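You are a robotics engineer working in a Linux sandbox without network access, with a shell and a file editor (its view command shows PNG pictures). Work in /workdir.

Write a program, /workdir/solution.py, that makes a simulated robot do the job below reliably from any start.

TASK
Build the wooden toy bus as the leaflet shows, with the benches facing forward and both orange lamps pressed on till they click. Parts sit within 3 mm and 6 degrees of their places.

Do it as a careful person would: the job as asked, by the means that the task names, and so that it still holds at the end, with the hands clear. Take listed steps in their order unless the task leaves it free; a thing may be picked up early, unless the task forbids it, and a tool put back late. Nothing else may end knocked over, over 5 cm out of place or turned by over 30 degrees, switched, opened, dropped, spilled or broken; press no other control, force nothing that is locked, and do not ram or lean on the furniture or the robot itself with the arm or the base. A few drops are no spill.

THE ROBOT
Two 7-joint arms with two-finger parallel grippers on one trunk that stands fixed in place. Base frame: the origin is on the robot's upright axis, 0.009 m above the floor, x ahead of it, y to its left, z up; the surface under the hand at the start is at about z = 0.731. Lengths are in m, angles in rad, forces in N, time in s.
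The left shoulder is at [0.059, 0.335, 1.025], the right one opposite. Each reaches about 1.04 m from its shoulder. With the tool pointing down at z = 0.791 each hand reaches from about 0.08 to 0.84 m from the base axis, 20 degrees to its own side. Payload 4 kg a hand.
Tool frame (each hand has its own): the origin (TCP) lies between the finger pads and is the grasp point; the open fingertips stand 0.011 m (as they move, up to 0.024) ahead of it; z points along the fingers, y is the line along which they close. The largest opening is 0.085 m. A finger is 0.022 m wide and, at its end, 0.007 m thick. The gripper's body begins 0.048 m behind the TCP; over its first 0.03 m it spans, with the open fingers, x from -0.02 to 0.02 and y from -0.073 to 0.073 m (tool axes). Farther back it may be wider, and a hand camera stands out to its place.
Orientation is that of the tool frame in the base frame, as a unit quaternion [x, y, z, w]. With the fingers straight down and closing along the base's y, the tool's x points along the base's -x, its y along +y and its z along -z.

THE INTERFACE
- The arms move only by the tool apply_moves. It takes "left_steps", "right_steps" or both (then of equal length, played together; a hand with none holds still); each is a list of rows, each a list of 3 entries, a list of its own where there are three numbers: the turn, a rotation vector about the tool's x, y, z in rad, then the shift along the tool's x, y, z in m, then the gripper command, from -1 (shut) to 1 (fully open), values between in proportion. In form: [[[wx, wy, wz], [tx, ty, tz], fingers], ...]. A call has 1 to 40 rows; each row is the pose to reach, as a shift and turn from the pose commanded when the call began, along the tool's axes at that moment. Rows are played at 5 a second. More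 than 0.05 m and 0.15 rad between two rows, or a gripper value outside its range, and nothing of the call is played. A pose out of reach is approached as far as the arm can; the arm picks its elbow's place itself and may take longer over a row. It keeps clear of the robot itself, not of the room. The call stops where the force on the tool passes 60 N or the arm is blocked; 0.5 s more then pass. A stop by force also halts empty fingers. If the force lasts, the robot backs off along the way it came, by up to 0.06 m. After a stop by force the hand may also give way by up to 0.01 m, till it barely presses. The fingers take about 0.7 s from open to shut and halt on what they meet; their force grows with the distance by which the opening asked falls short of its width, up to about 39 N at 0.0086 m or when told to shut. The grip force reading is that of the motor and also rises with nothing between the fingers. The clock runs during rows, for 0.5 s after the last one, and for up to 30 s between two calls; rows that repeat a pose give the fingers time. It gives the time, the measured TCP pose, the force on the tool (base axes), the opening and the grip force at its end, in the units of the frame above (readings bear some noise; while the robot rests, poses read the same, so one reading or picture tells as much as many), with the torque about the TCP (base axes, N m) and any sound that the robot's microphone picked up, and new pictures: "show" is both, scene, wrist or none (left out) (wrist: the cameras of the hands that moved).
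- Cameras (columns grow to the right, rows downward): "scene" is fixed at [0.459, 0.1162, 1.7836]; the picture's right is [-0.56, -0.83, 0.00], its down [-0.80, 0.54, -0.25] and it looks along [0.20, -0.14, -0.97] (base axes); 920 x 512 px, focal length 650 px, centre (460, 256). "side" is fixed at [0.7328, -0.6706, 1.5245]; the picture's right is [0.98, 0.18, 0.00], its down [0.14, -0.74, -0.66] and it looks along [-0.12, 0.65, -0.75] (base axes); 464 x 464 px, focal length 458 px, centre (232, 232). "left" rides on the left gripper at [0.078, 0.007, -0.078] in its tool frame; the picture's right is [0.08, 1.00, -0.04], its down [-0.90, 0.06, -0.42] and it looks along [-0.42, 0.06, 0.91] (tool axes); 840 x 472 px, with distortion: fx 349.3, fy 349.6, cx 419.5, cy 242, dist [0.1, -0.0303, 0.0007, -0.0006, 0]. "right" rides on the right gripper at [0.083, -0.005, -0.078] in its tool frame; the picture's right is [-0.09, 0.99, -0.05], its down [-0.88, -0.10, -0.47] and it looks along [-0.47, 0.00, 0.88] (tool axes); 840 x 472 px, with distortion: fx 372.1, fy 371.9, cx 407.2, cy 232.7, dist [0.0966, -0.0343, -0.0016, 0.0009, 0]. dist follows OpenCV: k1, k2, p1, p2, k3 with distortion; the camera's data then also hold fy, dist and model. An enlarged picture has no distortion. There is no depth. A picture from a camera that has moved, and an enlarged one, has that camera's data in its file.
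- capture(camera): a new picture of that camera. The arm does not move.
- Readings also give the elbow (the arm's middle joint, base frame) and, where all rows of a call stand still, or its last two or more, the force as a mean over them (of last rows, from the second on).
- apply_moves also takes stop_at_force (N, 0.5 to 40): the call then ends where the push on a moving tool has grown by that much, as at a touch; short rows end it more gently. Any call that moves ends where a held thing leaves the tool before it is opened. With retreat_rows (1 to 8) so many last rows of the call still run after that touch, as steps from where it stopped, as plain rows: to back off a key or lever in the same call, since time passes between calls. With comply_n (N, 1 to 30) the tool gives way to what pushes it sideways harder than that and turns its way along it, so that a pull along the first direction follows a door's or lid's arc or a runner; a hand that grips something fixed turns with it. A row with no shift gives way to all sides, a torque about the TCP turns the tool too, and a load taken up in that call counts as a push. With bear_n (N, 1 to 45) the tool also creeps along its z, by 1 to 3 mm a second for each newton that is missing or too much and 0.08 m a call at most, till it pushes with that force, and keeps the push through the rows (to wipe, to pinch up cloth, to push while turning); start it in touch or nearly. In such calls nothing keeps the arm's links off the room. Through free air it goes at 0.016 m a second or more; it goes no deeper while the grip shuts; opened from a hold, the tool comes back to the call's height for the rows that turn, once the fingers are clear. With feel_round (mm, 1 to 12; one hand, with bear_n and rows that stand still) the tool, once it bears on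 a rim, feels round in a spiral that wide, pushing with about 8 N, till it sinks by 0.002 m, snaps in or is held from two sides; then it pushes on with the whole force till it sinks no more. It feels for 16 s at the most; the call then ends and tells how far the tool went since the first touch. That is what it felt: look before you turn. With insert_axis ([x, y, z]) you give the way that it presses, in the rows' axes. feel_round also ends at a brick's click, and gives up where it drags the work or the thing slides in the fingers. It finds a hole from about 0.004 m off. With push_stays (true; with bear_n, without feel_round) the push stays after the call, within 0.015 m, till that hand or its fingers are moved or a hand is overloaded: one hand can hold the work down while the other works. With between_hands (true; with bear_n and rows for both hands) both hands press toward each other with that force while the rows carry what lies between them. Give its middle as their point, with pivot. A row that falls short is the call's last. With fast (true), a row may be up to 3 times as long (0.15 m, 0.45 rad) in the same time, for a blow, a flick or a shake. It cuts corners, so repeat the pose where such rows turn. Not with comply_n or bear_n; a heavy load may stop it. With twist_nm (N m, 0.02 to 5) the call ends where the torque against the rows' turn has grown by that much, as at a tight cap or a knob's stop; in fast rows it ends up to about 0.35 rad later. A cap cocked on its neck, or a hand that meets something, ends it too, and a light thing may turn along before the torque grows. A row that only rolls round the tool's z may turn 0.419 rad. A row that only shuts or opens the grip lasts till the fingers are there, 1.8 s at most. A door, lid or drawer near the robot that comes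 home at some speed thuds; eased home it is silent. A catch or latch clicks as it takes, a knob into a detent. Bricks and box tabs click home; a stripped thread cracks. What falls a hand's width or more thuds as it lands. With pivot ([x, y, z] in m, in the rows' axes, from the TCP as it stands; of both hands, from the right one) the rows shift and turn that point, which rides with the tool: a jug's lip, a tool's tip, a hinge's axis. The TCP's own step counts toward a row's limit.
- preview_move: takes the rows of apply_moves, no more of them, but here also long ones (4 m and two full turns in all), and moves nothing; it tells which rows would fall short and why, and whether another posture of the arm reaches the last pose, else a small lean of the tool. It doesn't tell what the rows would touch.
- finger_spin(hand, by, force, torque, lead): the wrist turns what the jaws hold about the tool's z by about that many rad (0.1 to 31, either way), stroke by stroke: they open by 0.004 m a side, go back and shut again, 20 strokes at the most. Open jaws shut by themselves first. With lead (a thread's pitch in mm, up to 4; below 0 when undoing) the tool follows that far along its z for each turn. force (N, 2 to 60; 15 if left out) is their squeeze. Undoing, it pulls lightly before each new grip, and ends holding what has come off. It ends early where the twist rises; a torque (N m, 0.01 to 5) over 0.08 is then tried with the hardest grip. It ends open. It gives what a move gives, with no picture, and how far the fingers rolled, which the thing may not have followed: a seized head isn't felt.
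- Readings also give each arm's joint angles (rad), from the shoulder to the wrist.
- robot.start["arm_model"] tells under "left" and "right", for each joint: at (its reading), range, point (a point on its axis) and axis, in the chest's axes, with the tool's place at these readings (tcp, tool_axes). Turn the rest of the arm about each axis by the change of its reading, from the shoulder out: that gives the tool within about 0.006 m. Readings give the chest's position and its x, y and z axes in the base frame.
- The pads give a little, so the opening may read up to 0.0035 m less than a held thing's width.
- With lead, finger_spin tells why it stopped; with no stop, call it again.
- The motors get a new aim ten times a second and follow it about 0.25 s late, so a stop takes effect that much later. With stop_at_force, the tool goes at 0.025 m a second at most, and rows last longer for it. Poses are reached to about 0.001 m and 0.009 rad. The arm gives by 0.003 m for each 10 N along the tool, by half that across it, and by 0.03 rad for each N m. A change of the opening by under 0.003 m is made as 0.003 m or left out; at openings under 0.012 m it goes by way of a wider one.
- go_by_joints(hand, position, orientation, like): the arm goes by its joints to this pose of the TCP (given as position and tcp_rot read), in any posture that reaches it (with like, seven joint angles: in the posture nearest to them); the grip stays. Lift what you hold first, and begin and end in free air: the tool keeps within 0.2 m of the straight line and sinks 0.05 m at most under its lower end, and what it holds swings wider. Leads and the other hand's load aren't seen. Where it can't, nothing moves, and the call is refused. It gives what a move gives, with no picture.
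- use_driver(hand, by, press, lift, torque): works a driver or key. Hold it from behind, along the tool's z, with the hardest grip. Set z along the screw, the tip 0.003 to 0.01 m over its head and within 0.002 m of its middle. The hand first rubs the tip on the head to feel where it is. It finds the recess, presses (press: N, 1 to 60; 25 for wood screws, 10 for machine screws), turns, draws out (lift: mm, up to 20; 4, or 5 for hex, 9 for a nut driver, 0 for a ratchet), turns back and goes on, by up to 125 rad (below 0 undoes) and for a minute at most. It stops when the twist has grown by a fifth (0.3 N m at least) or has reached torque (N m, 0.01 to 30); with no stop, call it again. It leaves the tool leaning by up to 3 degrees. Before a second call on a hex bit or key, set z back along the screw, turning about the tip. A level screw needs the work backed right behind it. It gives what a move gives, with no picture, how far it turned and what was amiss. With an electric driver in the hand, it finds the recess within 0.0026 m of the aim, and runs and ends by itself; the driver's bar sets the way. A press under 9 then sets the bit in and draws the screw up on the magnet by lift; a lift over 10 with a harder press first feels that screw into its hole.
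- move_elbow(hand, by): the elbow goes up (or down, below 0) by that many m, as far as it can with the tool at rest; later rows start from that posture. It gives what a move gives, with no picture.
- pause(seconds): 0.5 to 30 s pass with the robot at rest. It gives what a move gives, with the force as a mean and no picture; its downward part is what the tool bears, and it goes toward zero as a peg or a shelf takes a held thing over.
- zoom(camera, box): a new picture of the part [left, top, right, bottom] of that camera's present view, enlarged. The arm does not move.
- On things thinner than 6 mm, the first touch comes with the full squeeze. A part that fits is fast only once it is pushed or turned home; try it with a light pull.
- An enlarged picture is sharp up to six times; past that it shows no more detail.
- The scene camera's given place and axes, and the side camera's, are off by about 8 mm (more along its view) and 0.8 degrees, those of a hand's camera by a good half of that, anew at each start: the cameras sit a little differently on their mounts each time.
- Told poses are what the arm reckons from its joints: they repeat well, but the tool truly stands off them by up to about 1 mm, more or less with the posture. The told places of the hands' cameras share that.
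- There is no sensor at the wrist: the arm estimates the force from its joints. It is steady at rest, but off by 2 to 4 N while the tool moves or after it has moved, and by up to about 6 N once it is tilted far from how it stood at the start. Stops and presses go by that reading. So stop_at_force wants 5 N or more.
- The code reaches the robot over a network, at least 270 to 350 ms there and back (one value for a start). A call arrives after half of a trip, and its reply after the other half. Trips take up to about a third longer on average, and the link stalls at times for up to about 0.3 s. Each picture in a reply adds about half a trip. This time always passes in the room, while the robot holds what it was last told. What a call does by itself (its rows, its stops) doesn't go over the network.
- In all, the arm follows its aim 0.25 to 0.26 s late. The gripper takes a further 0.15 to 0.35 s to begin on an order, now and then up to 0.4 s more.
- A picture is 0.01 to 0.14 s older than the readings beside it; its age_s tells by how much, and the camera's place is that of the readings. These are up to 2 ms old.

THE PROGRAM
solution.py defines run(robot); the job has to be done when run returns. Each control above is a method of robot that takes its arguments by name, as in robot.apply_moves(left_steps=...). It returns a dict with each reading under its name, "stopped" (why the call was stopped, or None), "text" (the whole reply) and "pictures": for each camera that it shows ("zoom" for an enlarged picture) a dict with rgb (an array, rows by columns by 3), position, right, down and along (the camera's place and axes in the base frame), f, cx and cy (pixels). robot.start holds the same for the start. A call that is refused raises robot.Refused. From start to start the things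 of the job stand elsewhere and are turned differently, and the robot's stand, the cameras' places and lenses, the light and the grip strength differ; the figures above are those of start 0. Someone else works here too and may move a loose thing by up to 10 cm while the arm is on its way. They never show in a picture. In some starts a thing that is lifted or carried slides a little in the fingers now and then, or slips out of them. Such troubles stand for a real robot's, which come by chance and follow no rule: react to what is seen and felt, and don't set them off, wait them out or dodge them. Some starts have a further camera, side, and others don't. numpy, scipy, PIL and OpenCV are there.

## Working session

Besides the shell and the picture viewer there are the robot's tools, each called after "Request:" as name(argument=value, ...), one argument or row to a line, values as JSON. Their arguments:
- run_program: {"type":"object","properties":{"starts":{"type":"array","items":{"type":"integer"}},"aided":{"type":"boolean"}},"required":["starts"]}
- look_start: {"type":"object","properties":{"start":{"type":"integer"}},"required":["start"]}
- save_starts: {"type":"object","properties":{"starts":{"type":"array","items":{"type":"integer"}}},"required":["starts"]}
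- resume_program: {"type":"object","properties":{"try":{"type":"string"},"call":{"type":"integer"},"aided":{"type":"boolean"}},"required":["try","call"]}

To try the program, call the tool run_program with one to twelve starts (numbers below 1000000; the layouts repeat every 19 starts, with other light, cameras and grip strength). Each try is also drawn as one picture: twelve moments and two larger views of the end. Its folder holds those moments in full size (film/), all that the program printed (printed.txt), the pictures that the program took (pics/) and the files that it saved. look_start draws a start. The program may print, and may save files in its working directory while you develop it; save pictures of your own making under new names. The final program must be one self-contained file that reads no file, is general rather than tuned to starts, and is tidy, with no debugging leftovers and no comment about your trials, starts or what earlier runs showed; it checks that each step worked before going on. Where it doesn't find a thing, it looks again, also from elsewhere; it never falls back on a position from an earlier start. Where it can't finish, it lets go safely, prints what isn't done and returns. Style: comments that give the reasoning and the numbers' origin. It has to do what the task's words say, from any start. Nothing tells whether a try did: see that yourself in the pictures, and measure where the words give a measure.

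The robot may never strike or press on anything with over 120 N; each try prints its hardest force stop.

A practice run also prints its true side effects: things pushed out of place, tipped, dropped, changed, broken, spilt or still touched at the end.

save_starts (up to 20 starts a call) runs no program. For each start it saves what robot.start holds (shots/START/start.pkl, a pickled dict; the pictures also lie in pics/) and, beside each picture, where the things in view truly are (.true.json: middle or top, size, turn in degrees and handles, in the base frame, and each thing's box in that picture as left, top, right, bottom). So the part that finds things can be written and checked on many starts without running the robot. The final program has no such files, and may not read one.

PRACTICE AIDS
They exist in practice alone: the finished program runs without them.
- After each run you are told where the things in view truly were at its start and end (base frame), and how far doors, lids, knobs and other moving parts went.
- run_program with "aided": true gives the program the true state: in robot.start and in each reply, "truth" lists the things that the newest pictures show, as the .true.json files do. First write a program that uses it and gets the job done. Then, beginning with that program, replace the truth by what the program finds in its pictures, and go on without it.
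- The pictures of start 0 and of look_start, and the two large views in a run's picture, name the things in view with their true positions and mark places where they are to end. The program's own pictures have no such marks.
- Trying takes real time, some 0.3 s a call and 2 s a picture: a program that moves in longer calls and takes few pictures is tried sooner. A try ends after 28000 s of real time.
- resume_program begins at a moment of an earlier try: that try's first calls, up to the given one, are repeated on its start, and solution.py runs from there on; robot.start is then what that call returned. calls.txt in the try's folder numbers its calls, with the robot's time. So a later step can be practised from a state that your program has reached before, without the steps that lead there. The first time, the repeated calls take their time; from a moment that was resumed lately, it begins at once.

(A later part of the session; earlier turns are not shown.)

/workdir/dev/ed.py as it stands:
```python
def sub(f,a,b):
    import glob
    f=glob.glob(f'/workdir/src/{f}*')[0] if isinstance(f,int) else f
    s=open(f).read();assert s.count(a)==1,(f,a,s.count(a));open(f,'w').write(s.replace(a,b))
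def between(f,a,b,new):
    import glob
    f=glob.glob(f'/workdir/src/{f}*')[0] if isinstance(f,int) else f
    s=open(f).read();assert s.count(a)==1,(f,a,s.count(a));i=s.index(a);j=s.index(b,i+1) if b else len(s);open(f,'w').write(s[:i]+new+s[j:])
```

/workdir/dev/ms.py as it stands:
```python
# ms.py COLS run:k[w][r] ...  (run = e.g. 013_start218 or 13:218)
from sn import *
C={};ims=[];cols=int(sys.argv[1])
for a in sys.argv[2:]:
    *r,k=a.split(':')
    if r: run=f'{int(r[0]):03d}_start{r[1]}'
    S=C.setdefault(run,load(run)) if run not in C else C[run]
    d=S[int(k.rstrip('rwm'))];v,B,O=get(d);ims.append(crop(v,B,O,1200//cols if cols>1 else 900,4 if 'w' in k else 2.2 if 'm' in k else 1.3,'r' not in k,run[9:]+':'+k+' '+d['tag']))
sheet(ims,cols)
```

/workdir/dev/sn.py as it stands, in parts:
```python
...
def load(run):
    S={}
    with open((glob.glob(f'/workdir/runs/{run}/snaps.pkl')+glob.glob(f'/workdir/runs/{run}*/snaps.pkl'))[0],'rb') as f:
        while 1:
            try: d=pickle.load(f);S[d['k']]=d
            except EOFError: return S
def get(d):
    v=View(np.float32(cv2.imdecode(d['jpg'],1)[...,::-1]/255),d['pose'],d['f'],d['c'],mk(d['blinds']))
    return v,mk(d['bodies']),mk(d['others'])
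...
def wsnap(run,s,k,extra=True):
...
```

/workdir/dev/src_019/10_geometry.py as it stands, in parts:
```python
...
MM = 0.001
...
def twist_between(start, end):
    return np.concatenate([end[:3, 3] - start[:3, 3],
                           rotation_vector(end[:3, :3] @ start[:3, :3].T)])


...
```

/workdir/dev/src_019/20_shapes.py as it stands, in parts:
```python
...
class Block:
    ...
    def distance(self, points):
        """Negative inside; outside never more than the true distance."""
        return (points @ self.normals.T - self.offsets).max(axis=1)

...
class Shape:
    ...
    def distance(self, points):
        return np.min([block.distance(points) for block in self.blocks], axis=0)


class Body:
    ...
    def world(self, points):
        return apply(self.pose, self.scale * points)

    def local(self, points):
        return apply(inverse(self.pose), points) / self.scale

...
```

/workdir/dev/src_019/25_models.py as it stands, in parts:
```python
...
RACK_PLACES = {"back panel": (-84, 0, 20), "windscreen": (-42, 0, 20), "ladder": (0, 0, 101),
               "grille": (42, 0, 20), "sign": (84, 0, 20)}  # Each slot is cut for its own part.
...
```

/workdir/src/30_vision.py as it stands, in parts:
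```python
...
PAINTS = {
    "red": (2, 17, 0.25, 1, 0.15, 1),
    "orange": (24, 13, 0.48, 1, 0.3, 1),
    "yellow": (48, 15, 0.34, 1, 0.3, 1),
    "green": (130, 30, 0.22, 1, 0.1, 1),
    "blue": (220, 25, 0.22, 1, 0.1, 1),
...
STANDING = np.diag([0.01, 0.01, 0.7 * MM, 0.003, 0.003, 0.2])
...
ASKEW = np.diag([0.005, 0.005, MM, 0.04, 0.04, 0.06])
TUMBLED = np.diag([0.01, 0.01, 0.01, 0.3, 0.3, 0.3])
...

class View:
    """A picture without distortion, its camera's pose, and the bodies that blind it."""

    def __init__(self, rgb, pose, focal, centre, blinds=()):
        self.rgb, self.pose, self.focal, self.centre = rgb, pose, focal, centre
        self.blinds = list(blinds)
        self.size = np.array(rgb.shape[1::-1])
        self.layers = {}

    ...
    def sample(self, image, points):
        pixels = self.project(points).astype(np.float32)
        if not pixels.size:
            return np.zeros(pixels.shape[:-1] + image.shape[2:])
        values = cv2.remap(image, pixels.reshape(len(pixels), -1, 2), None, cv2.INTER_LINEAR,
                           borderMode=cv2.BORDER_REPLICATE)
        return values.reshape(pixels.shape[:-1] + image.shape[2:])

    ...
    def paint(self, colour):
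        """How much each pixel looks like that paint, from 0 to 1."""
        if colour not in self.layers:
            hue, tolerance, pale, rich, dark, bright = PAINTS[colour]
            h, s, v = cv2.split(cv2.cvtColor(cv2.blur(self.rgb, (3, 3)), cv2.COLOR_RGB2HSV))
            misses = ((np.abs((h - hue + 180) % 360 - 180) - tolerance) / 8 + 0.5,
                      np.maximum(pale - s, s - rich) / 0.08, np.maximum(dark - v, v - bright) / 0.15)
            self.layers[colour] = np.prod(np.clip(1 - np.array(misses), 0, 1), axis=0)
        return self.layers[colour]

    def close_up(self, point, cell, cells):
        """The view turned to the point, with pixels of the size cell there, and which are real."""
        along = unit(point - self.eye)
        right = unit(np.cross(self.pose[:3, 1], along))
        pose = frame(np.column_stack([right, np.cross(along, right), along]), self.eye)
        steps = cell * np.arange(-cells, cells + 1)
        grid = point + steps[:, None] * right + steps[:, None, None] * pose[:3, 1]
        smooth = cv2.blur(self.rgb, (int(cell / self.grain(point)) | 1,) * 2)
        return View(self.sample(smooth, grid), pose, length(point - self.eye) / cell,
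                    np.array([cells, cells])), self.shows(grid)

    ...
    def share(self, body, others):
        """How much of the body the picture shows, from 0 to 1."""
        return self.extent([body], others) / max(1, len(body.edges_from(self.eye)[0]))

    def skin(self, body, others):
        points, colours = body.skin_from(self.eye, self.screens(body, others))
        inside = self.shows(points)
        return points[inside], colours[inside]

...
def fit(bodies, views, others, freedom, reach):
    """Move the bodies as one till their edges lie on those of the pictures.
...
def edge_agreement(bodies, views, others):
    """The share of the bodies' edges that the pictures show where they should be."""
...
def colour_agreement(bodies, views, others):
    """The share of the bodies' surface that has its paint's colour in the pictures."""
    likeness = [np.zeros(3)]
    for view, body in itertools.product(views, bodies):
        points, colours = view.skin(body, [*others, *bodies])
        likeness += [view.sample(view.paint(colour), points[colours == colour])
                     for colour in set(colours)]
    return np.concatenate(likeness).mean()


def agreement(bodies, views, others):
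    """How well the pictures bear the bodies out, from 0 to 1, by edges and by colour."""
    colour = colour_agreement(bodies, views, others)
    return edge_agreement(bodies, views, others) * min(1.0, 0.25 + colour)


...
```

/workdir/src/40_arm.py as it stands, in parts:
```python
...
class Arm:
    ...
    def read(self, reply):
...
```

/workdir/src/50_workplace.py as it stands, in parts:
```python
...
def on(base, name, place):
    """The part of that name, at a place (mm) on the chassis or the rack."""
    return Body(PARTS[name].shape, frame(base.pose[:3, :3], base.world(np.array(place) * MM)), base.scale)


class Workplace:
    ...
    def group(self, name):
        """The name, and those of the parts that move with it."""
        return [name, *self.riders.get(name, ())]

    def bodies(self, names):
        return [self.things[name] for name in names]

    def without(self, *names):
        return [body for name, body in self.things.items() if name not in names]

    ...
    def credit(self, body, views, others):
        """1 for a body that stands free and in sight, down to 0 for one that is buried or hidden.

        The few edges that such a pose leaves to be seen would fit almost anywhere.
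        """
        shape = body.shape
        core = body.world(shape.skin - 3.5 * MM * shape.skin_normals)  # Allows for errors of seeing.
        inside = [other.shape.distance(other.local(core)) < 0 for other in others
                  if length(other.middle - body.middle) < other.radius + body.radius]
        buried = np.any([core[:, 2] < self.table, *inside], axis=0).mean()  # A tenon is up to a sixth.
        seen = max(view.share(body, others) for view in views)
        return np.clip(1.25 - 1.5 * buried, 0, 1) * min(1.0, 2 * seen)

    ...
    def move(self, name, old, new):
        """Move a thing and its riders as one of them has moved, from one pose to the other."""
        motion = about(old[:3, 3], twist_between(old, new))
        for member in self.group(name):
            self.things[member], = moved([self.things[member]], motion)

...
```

View /tmp/o.png

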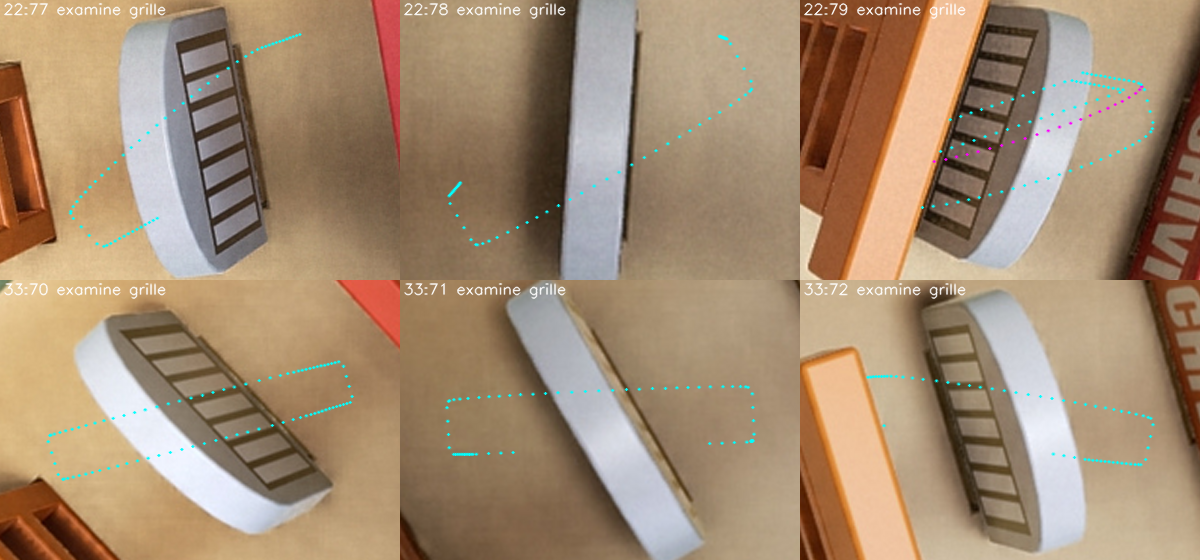

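```bash
cd /workdir && cat > dev/t1.py <<'E'
from sn import *
for s,k in ((22,77),(33,70)):
    w,arms,S=wsnap(19,s,k,False);V=[get(S[j])[0] for j in (k,k+1,k+2)]
    name='grille'
    g=w.bodies(w.group('rack'));f=fit(g,V,[],STANDING,8*MM);print('rack',w.group('rack'),twist_between(g[0].pose,f[0].pose)*1e3);w.move('rack',g[0].pose,f[0].pose)
    b=on(w.things['rack'],name,RACK_PLACES[name]);O=w.without()
    for fr in (ASKEW,TUMBLED):
        f,=fit([b],V,O,fr,4*MM)
        sh=f.shape;core=f.world(sh.skin-3.5*MM*sh.skin_normals)
        print(s,f.middle*1e3,edge_agreement([f],V,O),colour_agreement([f],V,O),w.credit(f,V,O),[round(v.share(f,O),2) for v in V],(w.things['rack'].shape.distance(w.things['rack'].local(core))<0).mean(),(core[:,2]<w.table).mean())
    for n in RACK_PLACES:
        f=on(w.things['rack'],n,RACK_PLACES[n]);sh=f.shape;core=f.world(sh.skin-3.5*MM*sh.skin_normals)
        print(n,(w.things['rack'].shape.distance(w.things['rack'].local(core))<0).mean())
E
timeout 300 python3 dev/t1.py; grep -n "RACK" src/25_models.py; sed -n '/^def model_rack/,/^def /p;/^def grille/,/^def /p' src/25_models.py
```

```text
rack ['rack', 'back panel', 'windscreen', 'ladder', 'sign'] [ 0.06  0.06  0.25  3.11 -1.55 -0.1 ]
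22 [592.82  86.73 765.47] 0.8262767977994855 0.6161688824049519 0.737012987012987 [0.81, 1.0, 0.82] 0.341991341991342 0.0
22 [592.77  86.8  765.45] 0.8192541316070692 0.6179391828617491 0.737012987012987 [0.81, 1.0, 0.82] 0.341991341991342 0.0
back panel 0.1905972045743329
windscreen 0.13641364136413642
ladder 0.19469026548672566
grille 0.341991341991342
sign 0.11590296495956873
rack ['rack', 'back panel', 'windscreen', 'ladder', 'sign'] [-0.01 -0.03 -0.07 -1.01  0.18  0.09]
33 [579.18 374.66 766.07] 0.8934848437845488 0.6048729268880988 0.737012987012987 [0.81, 0.65, 0.82] 0.341991341991342 0.0
33 [579.18 374.67 766.01] 0.8939827308148355 0.6033207813092003 0.737012987012987 [0.81, 0.65, 0.82] 0.341991341991342 0.0
back panel 0.1905972045743329
windscreen 0.13641364136413642
ladder 0.19469026548672566
grille 0.341991341991342
sign 0.11590296495956873
184:RACK = Shape([box("wood", 196, 96, 0, 20, bevel=0.5)])
185:RACK_PLACES = {"back panel": (-84, 0, 20), "windscreen": (-42, 0, 20), "ladder": (0, 0, 101),
def grille():
    shape = Shape([prism("silver", arch(46, 24.6, 40), 0, -4, 4, bevel=0.5), tenon(30, 0, -13)],
                  on_both_faces(oblong(38, 24.6, 0), 0, 8, 16.5))
    return Part(shape, turns=2, depth=13, rests=[X],
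                holds=[Hold((0, 0, 18), Y, 46, 11), Hold((0, 0, 29), X, 8, 8)])


def panel(colour, foot, marks):
```

```bash
cd /workdir && n=$(grep -n "MOUNTED churn" runs/019_start20/log.txt | cut -d: -f1); sed -n "$n,\$p" runs/019_start20/log.txt | cut -c1-170 | head -90; grep -n "DROP\|MOUNTED" runs/019_start20/log.txt | cut -c1-80;  grep sigmas runs/019_*/log.txt
```

```text
[729 1708] MOUNTED churn wall 2221 cpu 340
[729 1708] plan ladder left 1.1 w8 o24 lean 7/7  1s
[733 1728]  follow rack [-0.1 -0.4  0.  -1.6 -0.3 -1.2] 0.65 #235
[734 1728]  confirm 0.94/0.92 #236
[734 1728] plan ladder left 0.9 w8 o24 lean 7/7  1s
[736 1732]  near [-0.2  0.2  0.1  1.4 10.2  3.2] 0.91 #237
[737 1735]   guarded True [ 1.9  2.3 -2.   5.4  2.3 -1.3] [-0.6, -1.1, -1.7]
[739 1739] DROP ladder rise [671.3 164.9 914.7]
Looking again: drill.
[749 1751]  follow chassis [-0.1 -0.1  0.5 -1.8  5.  -1.4] 0.78 #238
[749 1751]  follow rack [-0.1  2.2 -0.   0.1 -0.   5.7] 0.63 #239
[749 1751] find ladder 0.21 1s  #240
[749 1751] survey done 13s
[749 1751] find ladder 0.43 1s  #241
[755 1765] EXAMINE ladder True askew [741.9 169.  769.6] 0.82 [723.6 167.3 780.2] [ 0.  -1.   0.2] 30s true [724. 168. 780.] #242 #243 #244
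[755 1765] plan ladder left 0.5 w8 o24 lean 17/ANY RELAY 1s
[759 1799]  confirm 0.95/0.71 #245
[759 1799] plan ladder left 0.5 w8 o24 lean 17/ANY RELAY 1s
[761 1803]  near [-0.3 -0.   0.1  1.4 -0.2 -0.5] 0.91 #246
[762 1806]   guarded True [ 0.4  0.4  0.1 -0.4  1.3  0.5] [-1.5, -1.5, -1.4]
[764 1812]  picked width 7.7 7.6
[768 1840]   > apply_moves {'stop_at_force': 8} stopped in row 16 (left hand): the force on the tool changed by as much as was asked; the commanded pose now lies on the r
[768 1840]   guarded False [ 0.2 -0.5 15.4  0.   0.  -2. ] [-1.7, -0.5, -0.2]
[776 1862]  follow chassis [-0.3  0.1  0.2 -1.3  4.3  0.4] 0.79 #247
[776 1862]  follow rack [-0.4  0.1 -0.1  0.2  0.  -0.2] 0.65 #248
[776 1862] find ladder 0.04 3s  #249
[776 1862] survey done 22s
[776 1862] find ladder 0.05 2s  #250
[782 1877] EXAMINE ladder True askew [648.1 376.7 769.6] 0.72 [681.3 379.1 765.7] [-0.   1.  -0.1] 38s true [681. 379. 765.] #251 #252 #253
[782 1877] plan ladder left 3.8 w8 o24 lean 40/44  1s
[786 1916]  confirm 0.94/0.56 #254
[786 1916] plan ladder left 3.7 w8 o24 lean 40/44  1s
[788 1919]  near [ 0.2 -0.  -0.2 -0.8 -0.5 -0.4] 0.94 #255
[789 1923]   guarded True [ 0.1 -0.2 -0.  -0.3  4.2  1.9] [-0.2, 0.3, -1.5]
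[791 1928]  picked width 7.7 7.6
[794 1935]  grip [-0.  -0.1  0.   2.  -2.7  1.4] 0.86 #256
[794 1935]  follow roof [-0.3 -0.4 -0.3  1.3 -4.   0.7] 0.55 #257
[796 1949]  grip [-0.  -0.1 -0.   1.3 -1.8  0.6] 0.89 #258
[796 1949]  follow roof [ 0.   0.1 -0.1 -0.4 -1.8  0.6] 0.80 #259
[797 1951]   guarded True [ 0.2  0.3 -0.4  1.8  4.  -6.4] [0.0, 0.8, -2.9]
[798 1952]   guarded True [ 0.3  0.2  0.1  2.9  4.  -3.8] [0.0, 0.8, -2.9]
[800 1963]   guarded True [-0.3 -0.  -0.2  0.4 -0.4  1.8] [-1.7, 2.0, -2.8]
[804 1970]  follow roof [ 0.2 -1.1  0.  -0.2 -1.  -0.8] 0.63 #260
[804 1970]  seated False [  0.    0.7  -0.1 -26.5   1.2 -19.2] LOST #261
[806 1972]  follow roof [-0.   0.2 -0.  -0.  -1.  -0.8] 0.65 #262
[806 1972]  seated False [ 0.   0.3 -0.4 -7.7 -3.4 -2.8] LOST #263
Looking again: the ladder does not sit in its place.
[813 1983]  follow chassis [-0.4  0.5  0.4 -2.2  6.6 -1.3] 0.76 #264
[813 1983]  follow rack [-0.5 -0.9 -0.1 -0.2  0.1 -1.2] 0.60 #265
[813 1983] find ladder 0.04 3s  #266
[813 1983] survey done 17s
[813 1983] find ladder 0.05 2s  #267
[819 1999] EXAMINE ladder False flat [577.7  -3.2 904.6] 0.11   45s true [641.  47. 834.] #268 #269 #270
[825 2037] EXAMINE ladder False flat [ 576.9 -101.   844.6] 0.14   39s true [641.  47. 834.] #271 #272 #273
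[832 2081] EXAMINE ladder False flat [641.4  46.6 894.6] 0.13   33s true [641.  47. 834.] #274 #275 #276
[834 2114] find ladder 0.03 3s  #277
[836 2119] find ladder 0.05 3s  #278
[842 2129] EXAMINE ladder False flat [668.8  -1.1 924.6] 0.12   33s true [641.  47. 834.] #279 #280 #281
[844 2163] find ladder 0.02 2s  #282
[851 2178] EXAMINE ladder False flat [606.7  -2.1 919.6] 0.14   37s true [641.  47. 834.] #283 #284 #285
[854 2218] find ladder 0.04 3s  #286
[860 2230] EXAMINE ladder False flat [645.7  51.7 814.6] 0.17   34s true [641.  47. 834.] #287 #288 #289
[862 2263] find ladder 0.00 3s  #290
[868 2274] EXAMINE ladder False flat [625.1  57.8 799.6] 0.18   36s true [641.  47. 834.] #291 #292 #293
[871 2312] find ladder 0.00 3s  #294
[877 2322] EXAMINE ladder False flat [667.7 -24.7 904.6] 0.13   37s true [641.  47. 834.] #295 #296 #297
FAILED ladder dev: too many examinations
[878 2357] plan sign left 2.6 w76 o85 lean 33/30  3s
[881 2367]  follow rack [   -0.2    -5.7     0.2     0.1    -0.7 -3141.4] 0.52 #298
[882 2367]  confirm LOST #299
[882 2367] find sign 0.00 2s  #300
Looking again: the sign is not where it was.
[889 2376]  follow chassis [-0.3  0.3  0.6 -2.1  5.2 -0.2] 0.76 #301
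[889 2376]  follow rack [-0.1 -4.1 -0.  -0.1 -0.   0.5] 0.75 #302
[889 2376] find ladder 0.07 1s  #303
[889 2376] find sign 0.09 1s  #304
[889 2376] survey done 13s
[889 2376] find sign 0.10 1s  #305
[895 2392] EXAMINE sign False flat [672.  240.2 784.8] 0.15   23s true [679.  86. 772.] #306 #307 #308
[897 2418] find sign 0.11 2s  #309
[903 2427] EXAMINE sign True askew [705.4  91.8 784.8] 0.76 [679.   85.4 772.7] [ 0.  0. -1.] 24s true [679.  86. 772.] #310 #311 #312
[903 2427] plan sign left 2.3 w76 o85 lean 29/30  2s
[907 2460]  confirm 0.93/0.54 #313
[907 2460] plan sign left 2.2 w76 o85 lean 30/30  2s
[909 2465]  near [ 0.1  0.  -0.2  1.5 -0.9 -0.7] 0.90 #314
[910 2469]   guarded True [-0.3 -0.6 -0.4 -0.2  1.8  1.8] [-2.2, 0.8, -2.2]
[912 2473] DROP sign rise [677.9 102.9 827.1]
Looking again: drill.
[922 2486]  follow chassis [-0.4  0.3  0.2 -0.7  5.1 -1.2] 0.76 #315
[922 2486]  follow rack [-0.6 -4.1  0.1 -0.1 -0.3 -3.5] 0.73 #316
20:[45 111] MOUNTED green bench wall 123 cpu 21
36:[67 159] MOUNTED red bench wall 182 cpu 27
51:[93 241] DROP blue bench rise [817.4 152.7 839.3]
72:[130 313] MOUNTED blue bench wall 358 cpu 52
88:[152 363] MOUNTED yellow bench wall 405 cpu 57
96:[166 400] DROP left lamp rise [ 516.6 -292.   943.6]
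131:[225 567] MOUNTED left lamp wall 657 cpu 110
137:[234 585] DROP right lamp rise [ 628.2 -498.1  943.7]
175:[295 727] MOUNTED right lamp wall 861 cpu 133
182:[304 746] DROP grille rise [678.1  55.9 912.4]
222:[368 895] MOUNTED grille wall 1079 cpu 165
228:[377 912] DROP bonnet rise [ 476.3 -352.2  822.6]
250:[414 982] MOUNTED bonnet wall 1181 cpu 177
257:[424 1010] DROP back panel rise [672.2 243.1 954.5]
280:[461 1103] MOUNTED back panel wall 1386 cpu 223
297:[482 1148] MOUNTED windscreen wall 1458 cpu 234
303:[492 1176] DROP roof rise [ 761.5 -125.3  880.3]
326:[529 1256] MOUNTED roof wall 1628 cpu 262
333:[539 1277] DROP drum carry [ 605.7 -103.2 1029.7]
357:[575 1372] MOUNTED drum wall 1803 cpu 308
373:[596 1412] MOUNTED trunk wall 1855 cpu 310
379:[605 1429] DROP bale rise [ 588.2 -302.7  978.6]
410:[657 1537] MOUNTED bale wall 2011 cpu 324
452:[729 1708] MOUNTED churn wall 2221 cpu 340
459:[739 1739] DROP ladder rise [671.3 164.9 914.7]
538:[912 2473] DROP sign rise [677.9 102.9 827.1]
runs/019_start20/log.txt:[19 55] sigmas [0.7 0.7 1.6 0.  0.  0.2 0.4 0.2 0.2 0.2 0.7]
runs/019_start22/log.txt:[19 60] sigmas [0.9 1.9 0.6 0.  0.1 0.4 0.4 0.6 0.4 0.2 0.4]
runs/019_start25/log.txt:[19 61] sigmas [1.2 0.7 1.6 0.  0.1 0.5 0.6 0.4 0.4 0.4 0.6]
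runs/019_start28/log.txt:[19 68] sigmas [1.  1.  0.7 0.  0.  0.2 0.4 0.4 0.2 0.5 0.5]
runs/019_start33/log.txt:[19 68] sigmas [1.4 1.1 1.5 0.1 0.1 0.3 0.5 0.2 0.1 0.3 0.3]
runs/019_start35/log.txt:[19 62] sigmas [0.7 1.2 2.4 0.  0.  0.5 0.6 0.4 0.4 0.5 0.4]
runs/019_start36/log.txt:[19 64] sigmas [0.9 1.7 0.8 0.1 0.1 0.5 0.4 0.2 0.4 0.5 0.4]
runs/019_start50/log.txt:[19 66] sigmas [0.5 0.9 1.2 0.  0.  0.5 0.4 0.3 0.4 0.2 0.5]
```

```bash
cd /workdir && timeout 200 python3 dev/ms.py 4 19:20:236r 245r 254r 261wr 263wr 263 298r 314r
```

```text
(no output)
```

View /tmp/o.png

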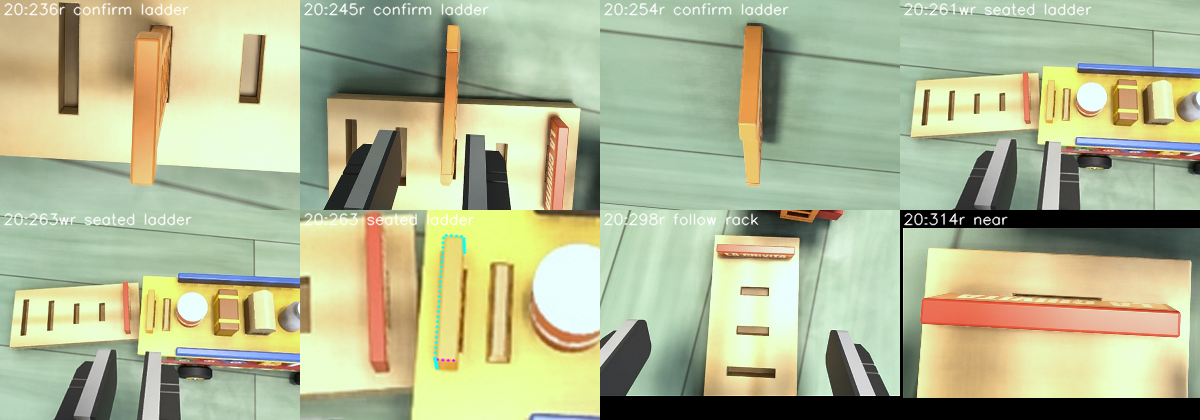

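```bash
cd /workdir && cat src/35_cameras.py | head -90
```

```text
class Camera:
    """A camera, with what has been learnt of its colour cast and of how it truly sits."""

    def __init__(self, robot, name, arm=None):
        self.robot, self.name, self.arm = robot, name, arm
        self.first = robot.start["pictures"][name]
        self.carried = inverse(self.carrier()) @ camera_pose(self.first)
        self.mount = np.eye(4)
        # The told places are off by about 8 mm and 0.8 degrees, a hand's by a good half of that.
        self.doubt = np.repeat([0.008, 0.014], 3) * (0.6 if arm else 1)
        self.gain = np.ones(3)

    def carrier(self):
        return self.arm.pose if self.arm else np.eye(4)

    def balance(self, seen, true):
        self.gain *= unit(true) / unit(seen)

    def view_of(self, picture):
        arm = self.arm
        return View(np.clip(picture["rgb"] * self.gain / 255, 0, 1).astype(np.float32),
                    camera_pose(picture) @ self.mount, picture["f"],
                    np.array([picture["cx"], picture["cy"]]) - 0.5,
                    [hand(arm.pose, arm.width), *moved(arm.load, arm.pose)] if arm else [])

    def enlarge(self, low, high):
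        box = [int(edge) for edge in (*low, *high)]
        return self.view_of(self.robot.zoom(camera=self.name, box=box)["pictures"]["zoom"])

    def shoot(self, points=None):
        """An enlarged picture of the points; of the whole field if none are given."""
        size = np.array(self.first["rgb"].shape[1::-1])
        if points is None:
            return self.enlarge((0, 0), size)
        seen = apply(inverse(self.carrier() @ self.carried @ self.mount), points)
        pixels = np.clip(self.first["f"] * seen[:, :2] / np.maximum(seen[:, 2:], 0.01)
                         + (self.first["cx"], self.first["cy"]), 0, size)
        half = size / 2 * np.clip(1.15 * (np.ptp(pixels, axis=0) / size).max(), 0.25, 1)
        middle = np.clip((pixels.min(axis=0) + pixels.max(axis=0)) / 2, half, size - half)
        return self.enlarge(middle - half, middle + half)

    def overview(self):
        """The whole field, then its four overlapping quarters."""
        size = np.array(self.first["rgb"].shape[1::-1])
        return [self.shoot(), *(self.enlarge(size * corner, size * corner + size * 0.58)
                                for corner in itertools.product((0, 0.42), repeat=2))]


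def calibrate(sightings):
    """Find the chassis' pose and size and the cameras' mounts, all at once.

    A sighting is a camera, its view and the chassis as found in that view alone.
    """
    cameras = list(dict.fromkeys(camera for camera, _, _ in sightings))
    last = sightings[-1][2]
    chassis = last.at(turn(heading(last.pose) * Z, last.pose[:3, 3]))
    told = [view.pose @ inverse(camera.mount) for camera, view, _ in sightings]
    # Each view has a slack of its own, as the tool stands up to 1 mm off its told pose.
    # At first that takes up all by which the view disagrees with the last.
    slack = np.array([twist_between(view.pose, chassis.pose @ inverse(found.pose) @ view.pose)
                      for _, view, found in sightings])
    doubt = np.concatenate([[0.02, 0.02, 0.02, 0.001, 0.001, 0.1, 0.05],
                            *(camera.doubt for camera in cameras),
                            np.tile(np.repeat([0.5 * MM, 0.002], 3), len(sightings))])
    first_slack = 7 + 6 * len(cameras)
    total = np.concatenate([np.zeros(first_slack), slack.ravel()])
    for reach in MM * np.array([6, 6, 5, 4, 3, 2, 1.5, 1, 1, 1]):
        body = Body(CHASSIS, nudged(chassis.pose, total[:6]), chassis.scale + total[6])
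        for camera, twist in zip(cameras, total[7:first_slack].reshape(-1, 6)):
            camera.mount = turn(twist[3:], twist[:3])
        rows = []
        for i, (camera, view, _) in enumerate(sightings):
            mount, own = 7 + 6 * cameras.index(camera), first_slack + 6 * i
            view.pose = nudged(told[i] @ camera.mount, total[own:own + 6])
            points, across, weights = view.edges(body, [])
            offsets, strength = view.edge_offsets(points, across, reach)
            own_axes = np.kron(np.eye(2), view.pose[:3, :3])
            rates = np.zeros((len(points), len(doubt)))
            rates[:, :6] = edge_rates(points, across, body.pose[:3, 3])
            rates[:, 6] = ((points - body.pose[:3, 3]) * across).sum(axis=1)
            rates[:, own:own + 6] = -edge_rates(points, across, view.eye)
            rates[:, mount:mount + 6] = rates[:, own:own + 6] @ own_axes
            rows.append((rates * doubt, offsets, weights * strength))
            if camera.arm and reach < 4 * MM:
                # The open pads tie the camera to the fingers, whatever the arm's errors.
                fingers = Body(OPEN_PADS, view.pose @ inverse(camera.carried @ camera.mount))
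                points, across, weights = view.edges(fingers, [], blinded=False)
                offsets, strength = view.edge_offsets(points, across, reach)
                rates = np.zeros((len(points), len(doubt)))
                rates[:, mount:mount + 6] = -edge_rates(points, across, view.eye) @ own_axes
```

```bash
cd /workdir && cat > dev/t1.py <<'E'
from sn import *
S=load('019_start20/')
for k in (236,254,261,263,298,313):
    v,B,O=get(S[k])
    for b in B:
        p,c=v.skin(b,O+B);px=v.sample(v.rgb,p)
        print(k,b.name,len(p),np.percentile(px,[20,50,80],axis=0).round(2).tolist(),round(colour_agreement([b],[v],O),2),round(edge_agreement([b],[v],O),2))
import collections
R=collections.defaultdict(list)
for f in sorted(glob.glob('/workdir/runs/01[3-9]_start*/snaps.pkl')):
    r=f.split('/')[-2];S=load(r+'/')
    for k,d in S.items():
        if d['tag'].startswith('seated'):
            v,B,O=get(d);p,c=v.skin(B[0],O+B)
            if len(p): R[d['tag']].append((round(float(colour_agreement(B,[v],O)),2),round(float(edge_agreement(B,[v],O)),2),round(float(np.median(v.sample(v.rgb,p).max(1))),2),r[1:3]+r[9:].join(':#')+str(k)))
for t,L in R.items(): print(t,len(L),*sorted(L)[:5])
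E
timeout 550 python3 dev/t1.py
```

```text
236 ladder 24 [[0.88, 0.59, 0.34], [0.92, 0.66, 0.4], [0.92, 0.74, 0.47]] 0.74 0.94
254 ladder 68 [[0.88, 0.59, 0.28], [0.92, 0.78, 0.42], [0.93, 0.79, 0.43]] 0.35 0.94
261 ladder 24 [[0.91, 0.84, 0.46], [0.92, 0.86, 0.48], [0.93, 0.88, 0.52]] 0.0 0.71
263 ladder 24 [[0.92, 0.87, 0.49], [0.93, 0.88, 0.51], [0.93, 0.9, 0.55]] 0.0 0.56
298 rack 256 [[0.89, 0.76, 0.57], [0.92, 1.0, 0.76], [0.93, 1.0, 0.89]] 0.34 0.96Traceback (most recent call last):
  File "/workdir/dev/t1.py", line 7, in <module>
    print(k,b.name,len(p),np.percentile(px,[20,50,80],axis=0).round(2).tolist(),round(colour_agreement([b],[v],O),2),round(edge_agreement([b],[v],O),2))
                          ~~~~~~~~~~~~~^^^^^^^^^^^^^^^^^^^^^^
    return _quantile_unchecked(
        a, q, axis, out, overwrite_input, method, keepdims, weights)
    return _ureduce(a,
                    func=_quantile_ureduce_func,
    ...<5 lines>...
                    overwrite_input=overwrite_input,
                    method=method)
    r = func(a, **kwargs)
    result = _quantile(arr,
                       quantiles=q,
    ...<2 lines>...
                       out=out,
                       weights=wgt)
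    slices_having_nans = np.isnan(arr[-1, ...])
                                  ~~~^^^^^^^^^
IndexError: index -1 is out of bounds for axis 0 with size 0
```

```bash
cd /workdir && cat dev/ed.py; cat dev/su.py | head -40; cat > dev/t1.py <<'E'
from sn import *
import collections
R=collections.defaultdict(list)
for f in sorted(glob.glob('/workdir/runs/01[3-9]_start*/snaps.pkl')):
    r=f.split('/')[-2];S=load(r+'/')
    for k,d in S.items():
        if d['tag'].startswith('seated'):
            v,B,O=get(d);p,c=v.skin(B[0],O+B)
            if len(p): R[d['tag']].append((round(float(colour_agreement(B,[v],O)),2),round(float(edge_agreement(B,[v],O)),2),r[1:3]+r[9:].join('::')+str(k)))
for t,L in R.items(): print(t[7:],len(L),*[' '.join(map(str,x))+' |' for x in sorted(L)[:5]])
E
timeout 550 python3 dev/t1.py
```

```text
def sub(f,a,b):
    import glob
    f=glob.glob(f'/workdir/src/{f}*')[0] if isinstance(f,int) else f
    s=open(f).read();assert s.count(a)==1,(f,a,s.count(a));open(f,'w').write(s.replace(a,b))
def between(f,a,b,new):
    import glob
    f=glob.glob(f'/workdir/src/{f}*')[0] if isinstance(f,int) else f
    s=open(f).read();assert s.count(a)==1,(f,a,s.count(a));i=s.index(a);j=s.index(b,i+1) if b else len(s);open(f,'w').write(s[:i]+new+s[j:])
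from sn import *
run=int(sys.argv[1])
for f in sorted(glob.glob(f'/workdir/runs/{run:03d}_start*/log.txt')):
    s=int(re.search(r'start(\d+)',f)[1]);drop=None;out=[]
    for l in open(f):
        m=re.match(r'.*DROP (.*) (\w+) \[(.*?)\]',l)
        if m: name,drop,k=m[1],np.array(m[3].split(),float)*MM,None
        m=re.match(r'.*find (.*?) \d.*#(\d+)',l)
        if m and drop is not None and m[1]==name and not k: k=int(m[2])
        m=re.match(r'.*EXAMINE (.*) (True|False) (\w+) \[(.*?)\].*true \[(.*?)\] (.*)',l)
        if m and drop is not None and k and m[1]==name:
            true=np.array(m[5].split(),float)*MM
            if true[2]>.7:
                w,arms,S=wsnap(run,s,k,False);v=get(S[k])[0];w.find_table(v);w.last_seen=drop
                L=list(w.suspects(name,v));r=[i for i,p in enumerate(L) if abs(p-true).max()<.036]
                out.append(f'{name}#{k} {r[:1]}/{len(L)}'+('' if r else str(min((p-true for p in L),key=length,default=np.zeros(3))*1e3)))
            drop=None
    print(s,' | '.join(out),flush=True)
green bench 36 0.82 0.87 18:27:16 | 0.88 0.9 17:309:9 | 0.88 0.92 17:310:18 | 0.91 0.76 17:305:9 | 0.93 0.94 19:20:9 |
red bench 35 0.91 0.8 13:217:17 | 0.96 0.56 14:11:31 | 0.96 0.68 19:50:23 | 0.97 0.75 17:317:17 | 0.97 0.84 18:31:32 |
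blue bench 38 0.33 0.93 14:3:47 | 0.75 0.94 19:36:35 | 0.76 0.91 14:11:41 | 0.96 0.87 17:311:25 | 0.96 0.88 13:225:29 |
yellow bench 34 0.59 0.84 14:6:87 | 0.92 0.83 17:307:33 | 0.94 0.87 14:3:62 | 0.95 0.9 17:318:41 | 0.96 0.81 19:36:43 |
left lamp 36 0.68 0.85 17:314:41 | 0.76 0.83 17:321:46 | 0.82 0.81 17:316:50 | 0.84 0.83 17:305:44 | 0.84 0.85 18:34:83 |
right lamp 38 0.42 0.88 17:314:52 | 0.53 0.73 17:321:57 | 0.6 0.69 19:35:65 | 0.62 0.8 19:22:70 | 0.63 0.9 13:209:58 |
grille 30 0.67 0.88 18:19:107 | 0.76 0.81 17:317:61 | 0.77 0.97 19:20:111 | 0.78 0.83 13:217:61 | 0.79 0.94 18:23:129 |
bonnet 37 0.62 0.88 18:21:137 | 0.82 0.91 13:209:75 | 0.92 0.91 17:319:65 | 0.93 0.73 17:309:83 | 0.93 0.8 17:309:81 |
back panel 34 0.87 0.81 17:317:78 | 0.87 0.84 13:217:78 | 0.87 0.87 17:309:92 | 0.87 0.89 17:311:75 | 0.87 0.9 13:213:86 |
windscreen 33 0.37 0.79 18:23:184 | 0.43 0.85 19:25:147 | 0.57 0.79 18:19:183 | 0.81 0.76 17:305:90 | 0.81 0.85 13:225:94 |
roof 31 0.89 0.9 17:321:100 | 0.9 0.87 17:317:95 | 0.9 0.89 18:19:194 | 0.9 0.92 19:28:148 | 0.91 0.87 19:25:164 |
drum 31 0.71 0.82 18:21:189 | 0.73 0.79 19:22:191 | 0.85 0.81 19:25:182 | 0.86 0.76 17:305:105 | 0.86 0.77 13:211:107 |
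trunk 30 0.89 0.93 17:305:116 | 0.94 0.76 17:307:114 | 0.94 0.78 17:311:108 | 0.94 0.78 17:316:116 | 0.94 0.78 18:31:203 |
bale 30 0.74 0.81 17:321:124 | 0.81 0.73 19:25:216 | 0.81 0.88 19:20:213 | 0.84 0.78 13:209:133 | 0.86 0.8 19:36:184 |
churn 29 0.7 0.79 18:21:228 | 0.81 0.76 17:311:124 | 0.81 0.84 19:20:234 | 0.85 0.77 17:317:131 | 0.85 0.8 14:3:259 |
ladder 30 0.0 0.45 17:321:141 | 0.0 0.56 19:20:263 | 0.0 0.62 17:321:143 | 0.0 0.71 19:20:261 | 0.67 0.75 19:36:208 |
sign 27 0.39 0.83 19:36:217 | 0.52 0.92 19:33:237 | 0.77 0.87 18:21:279 | 0.79 0.94 17:318:164 | 0.79 0.94 19:28:229 |
```

```bash
cd /workdir && grep -n "#14[0-4]" runs/017_start321/log.txt | cut -c1-140; timeout 200 python3 dev/ms.py 4 17:321:141r 143r 143 19:36:217r
```

```text
287:[418 1054]  follow roof [ 0.  -0.3 -0.1 -0.   0.8 -3.3] 0.82 #140
288:[418 1054]  seated False [ 0.   0.1 -0.1 -1.9  1.1 -1.3] LOST #141
289:[420 1056]  follow roof [-0.   0.1 -0.1  0.5  1.1 -0. ] 0.91 #142
290:[420 1056]  seated False [  -6.4    0.7   -0.   -18.  -101.4    0.5] 0.63/0.16 #143
292:[427 1064]  follow chassis [ 0.7 -0.4  0.1  3.4  4.3  4.5] 0.83 #144
```

View /tmp/o.png

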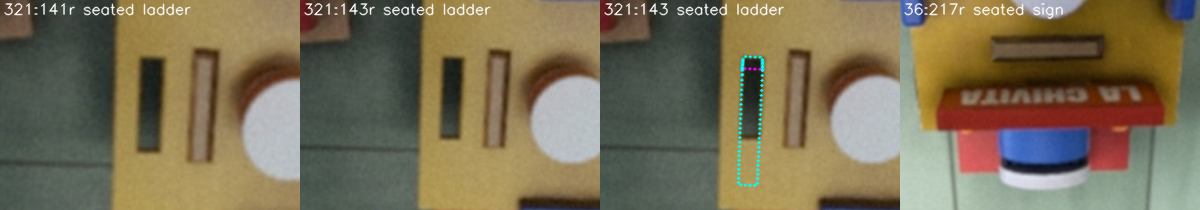

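```bash
cd /workdir && cat > /tmp/e.py <<'E'
exec(open('dev/ed.py').read())
between(30,'''        if colour not in self.layers:
            hue,''','''    def close_up''','''        if colour not in self.layers:
            seen = cv2.blur(self.rgb, (3, 3))
            # In strong light red is the first to clip, which turns orange into yellow. There the
            # colour is also tried with green and blue dimmed against it.
            red, least = seen[..., :1], seen.min(axis=2, keepdims=True)
            clipped = red > max(0.85, 0.95 * red.max())
            mended = seen / (1 + clipped * (red - least) * np.float32([0, 0.65, 0.65]))
            self.layers[colour] = np.maximum(likeness(seen, colour), likeness(mended, colour))
        return self.layers[colour]

''')
sub(30,'''class View:''','''def likeness(rgb, colour):
    hue, tolerance, pale, rich, dark, bright = PAINTS[colour]
    h, s, v = cv2.split(cv2.cvtColor(rgb, cv2.COLOR_RGB2HSV))
    misses = ((np.abs((h - hue + 180) % 360 - 180) - tolerance) / 8 + 0.5,
              np.maximum(pale - s, s - rich) / 0.08, np.maximum(dark - v, v - bright) / 0.15)
    return np.prod(np.clip(1 - np.array(misses), 0, 1), axis=0)


class View:''')
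between(30,'''    likeness = [np.zeros(3)]''','''

def agreement''','''    matches = [np.zeros(3)]
    for view, body in itertools.product(views, bodies):
        points, colours = view.skin(body, [*others, *bodies])
        matches += [view.sample(view.paint(colour), points[colours == colour])
                    for colour in set(colours)]
    return np.concatenate(matches).mean()
''')
sub(50,'# A tenon is up to a sixth.','# A tenon is up to a third.')
sub(50,'np.clip(1.25 - 1.5 * buried, 0, 1)','np.clip(1.7 - 2 * buried, 0, 1)')
E
python3 /tmp/e.py; sed -n 21,90p runs/019_start20/log.txt | cut -c1-150 | grep -v "guarded True\|plan "; grep -n "follow chassis" runs/019_start20/log.txt | awk '{printf "%s %s; ", $(NF-1), $NF}'
```

```text
[50 129]  confirm 0.90/0.90 #10
[52 132]  near [ 0.   0.1 -0.1  0.1 -0.5 -0.2] 0.90 #11
[55 141]  picked width 8.4 8.6
[58 145]  grip [-0.3  0.2 -0.1  0.3 -4.2  0.4] 0.87 #12
[58 145]  follow chassis [ 0.2 -0.2  0.1  0.4 -0.5 -0.7] 0.85 #13
[60 147]  grip [-0.4  0.1 -0.1 -0.6 -6.   0.2] 0.83 #14
[60 147]  follow chassis [-0.2  0.  -0.1 -0.9  0.3  0.2] 0.84 #15
[67 159]  follow chassis [ 0.2 -0.  -0.1  0.6 -0.5 -0.1] 0.85 #16
[67 159]  seated True [ 0.1  0.3  0.1  4.6  3.9 -1.1] 0.76/0.76 #17
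[67 159] MOUNTED red bench wall 182 cpu 27
[72 176]  confirm 0.85/0.85 #18
[74 181]  near [-0.  -0.  -0.1 -0.1  0.  -0.1] 0.93 #19
[77 191]  picked width 82.2 81.9
[80 200]  grip [-1.8 -0.4  3.8  0.8 -4.7 -0.9] 0.83 #20
[87 221] find trunk 0.60 8s [776.2  40.1 760.6] #21
[88 221]  confirm 0.92/0.92 #22
[90 233]  near [ 0.1  0.  -0.  -0.1  0.1  0.6] 0.90 #23
[93 241] DROP blue bench rise [817.4 152.7 839.3]
Looking again: drill.
[103 253]  follow chassis [-0.1  0.2  0.1 -1.5  0.6  0.3] 0.78 #24
[103 253]  follow rack [ 0.1  0.1 -0.4 -1.   0.1  0.7] 0.78 #25
[103 253] survey done 13s
[109 266] EXAMINE blue bench True flat [829.2 164.  766.3] 0.92 [830.4 164.3 766.7] [ 0. -0. -1.] 6s true [830. 165. 767.] #26 #27 #28
[113 279]  confirm 0.93/0.93 #29
[115 283]  near [-0.   0.1  0.1 -0.2  0.3  0.2] 0.92 #30
[118 291]  picked width 8.4 8.6
[121 299]  grip [-0.1  0.  -0.1 -0.9  0.8 -0.2] 0.89 #31
[121 299]  follow chassis [ 0.2 -0.1  0.2  0.1 -1.6  1.1] 0.81 #32
[123 302]  grip [-0.1 -0.9  0.   5.6  0.2 -4.2] 0.82 #33
[123 302]  follow chassis [-0.1  0.1  0.  -0.  -1.6 -0.2] 0.91 #34
[130 313]  follow chassis [-0.2 -0.8 -0.   0.1 -0.9  0.4] 0.80 #35
[130 313]  seated True [-0.2 -0.5  1.1 -5.   8.3 -1.4] 0.78/0.78 #36
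[130 313] MOUNTED blue bench wall 358 cpu 52
[135 331]  confirm 0.95/0.95 #37
[137 334]  near [-0.1  0.   0.1  0.   0.   0.3] 0.91 #38
[140 342]  picked width 8.4 8.6
[143 349]  grip [-0.   0.1  0.1 -2.   0.2  0.2] 0.86 #39
[143 349]  follow chassis [-0.1  0.5  0.3  0.5  0.  -0.9] 0.87 #40
[145 352]  grip [ 0.3 -0.2  0.   1.3  5.2  1.3] 0.87 #41
[145 352]  follow chassis [-0.1 -0.  -0.1  0.5  0.2  0.4] 0.87 #42
[152 363]  follow chassis [ 0.2  0.3 -0.1  0.5  0.1 -0.1] 0.88 #43
[152 363]  seated True [ 0.2  0.2  0.1 -3.4 -2.7 -1.1] 0.72/0.72 #44
[152 363] MOUNTED yellow bench wall 405 cpu 57
[156 378]  confirm 0.95/0.95 #45
0.80 #1; 0.81 #5; 0.88 #7; 0.81 #8; 0.85 #13; 0.84 #15; 0.85 #16; 0.78 #24; 0.81 #32; 0.91 #34; 0.80 #35; 0.87 #40; 0.87 #42; 0.88 #43; 0.76 #48; 0.90 #60; 0.88 #62; 0.90 #63; 0.76 #67; 0.72 #81; 0.61 #83; 0.69 #84; 0.75 #89; 0.20 #102; 0.56 #103; 0.89 #107; 0.74 #109; 0.89 #110; 0.61 #114; 0.79 #123; 0.81 #125; 0.78 #126; 0.61 #131; 0.72 #140; 0.72 #142; 0.74 #143; 0.78 #149; 0.65 #151; 0.82 #152; 0.61 #156; 0.64 #165; 0.60 #167; 0.74 #168; 0.76 #172; 0.77 #197; 0.78 #216; 0.78 #238; 0.79 #247; 0.76 #264; 0.76 #301; 0.76 #315; 0.76 #330; 0.77 #334; 0.77 #338; 0.77 #342; 0.76 #346; 0.77 #350; 
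```

```bash
cd /workdir && timeout 200 python3 dev/ms.py 3 19:20:43 83 103 123 140 152; sed -n 150,222p runs/019_start20/log.txt | cut -c1-130 | grep -v "guarded True\|plan \|near\|confirm"
```

```text
[258 634]  picked width 22.3 21.5
[261 639]  grip [  -3.3    0.1    3.5    0.3 -157.9   -0.5] 0.84 #76
Looking again: things have shifted since the move was planned.
[264 643]  grip [ 0.3  0.   0.2  0.1  3.8 -0.3] 0.84 #77
[277 675]  picked width 14.9 15.2
[280 689]  grip [ 0.1  0.1  0.1 -0.3  1.2  0.1] 0.81 #80
[280 689]  follow chassis [ 1.1 -0.3  0.3  2.4  0.6 -2.3] 0.72 #81
[282 692]  grip [-0.2  0.1 -0.1 -0.4 -3.1  0.2] 0.73 #82
[282 692]  follow chassis [-0.4  0.4  0.4  1.6  0.5  0.4] 0.61 #83
[289 709]  follow chassis [-0.  -0.6  0.   0.5  0.2  3.2] 0.69 #84
[289 709]  seated True [ 0.2 -0.2  1.1 -2.9  4.5 -0.2] 0.48/0.48 #85
[293 723]   bear 8 True [  0.7   0.7 -10.8   2.6   1.4  -4.6] [-1.1, 1.5, 8.1]
[294 725]   > apply_moves {'bear_n': 18} heard: snap
[294 725]   bear 18 True [-0.2  0.7 -1.4  9.6 -2.6  2.4] [-1.0, 1.1, 17.2]
[295 727] MOUNTED right lamp wall 861 cpu 133
[298 733]  follow rack [-0.1  0.4  0.8  0.3 -0.2  1. ] 0.80 #86
[304 746] DROP grille rise [678.1  55.9 912.4]
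[305 747]   > apply_moves {} heard: thud
Looking again: drill.
[314 760]  follow chassis [-0.8 -0.6 -0.1 -2.1  0.7  0.7] 0.75 #89
[314 760]  follow rack [ 0.6 -0.6 -0.3 -1.1 -0.1  2.9] 0.78 #90
[314 760] find roof 1.02 2s [ 789.2 -123.8  754.5] #91
[314 760] find grille 0.52 5s [681.3  30.5 748.4] #92
[314 760] survey done 20s
[320 776] EXAMINE grille True flat [685.5  28.5 748.3] 0.90 [684.2  28.8 748.2] [ 1. -0.  0.] 7s true [684.  29. 748.] #93 #94 #95
[329 800]  picked width 44.3 43.8
[332 805]  grip [0.1 0.1 0.  0.2 0.6 0.6] 0.29 #98
[346 843]  picked width 43.7 43.8
[349 851]  grip [-0.4  0.2 -0.  -0.9 -7.5  0.3] 0.80 #101
[349 851]  follow chassis [0. 0. 0. 0. 0. 0.] 0.20 #102
[355 869]  follow chassis [-2.8 22.  -0.1 -0.2 -0.1 58. ] 0.56 #103
[355 869]  follow rack [ 0.1 -0.8 -0.3 -0.5  0.3 -3.5] 0.77 #104
[355 869] find roof 1.02 1s [ 789.2 -123.8  754.4] #105
[355 869] survey done 27s
Looking again: the bus is not where it was.
[359 881]  grip [ -0.3  -0.3   3.8   1.5 -12.4   0.4] 0.85 #106
[359 881]  follow chassis [ 0.2 -0.3 -0.2 -0.1 -0.2 -0.9] 0.89 #107
[361 884]  grip [ 0.9  0.7  0.5 -3.9 13.6 -0.9] 0.85 #108
[361 884]  follow chassis [-0.1 -0.1  0.1  0.1  0.2 -0.4] 0.74 #109
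[368 895]  follow chassis [ 0.1 -0.2  0.1  0.4 -0.3  1.4] 0.89 #110
[368 895]  seated True [ 0.2  0.4  0.2 11.9 -1.3  0.9] 0.88/0.88 #111
[368 895] MOUNTED grille wall 1079 cpu 165
```

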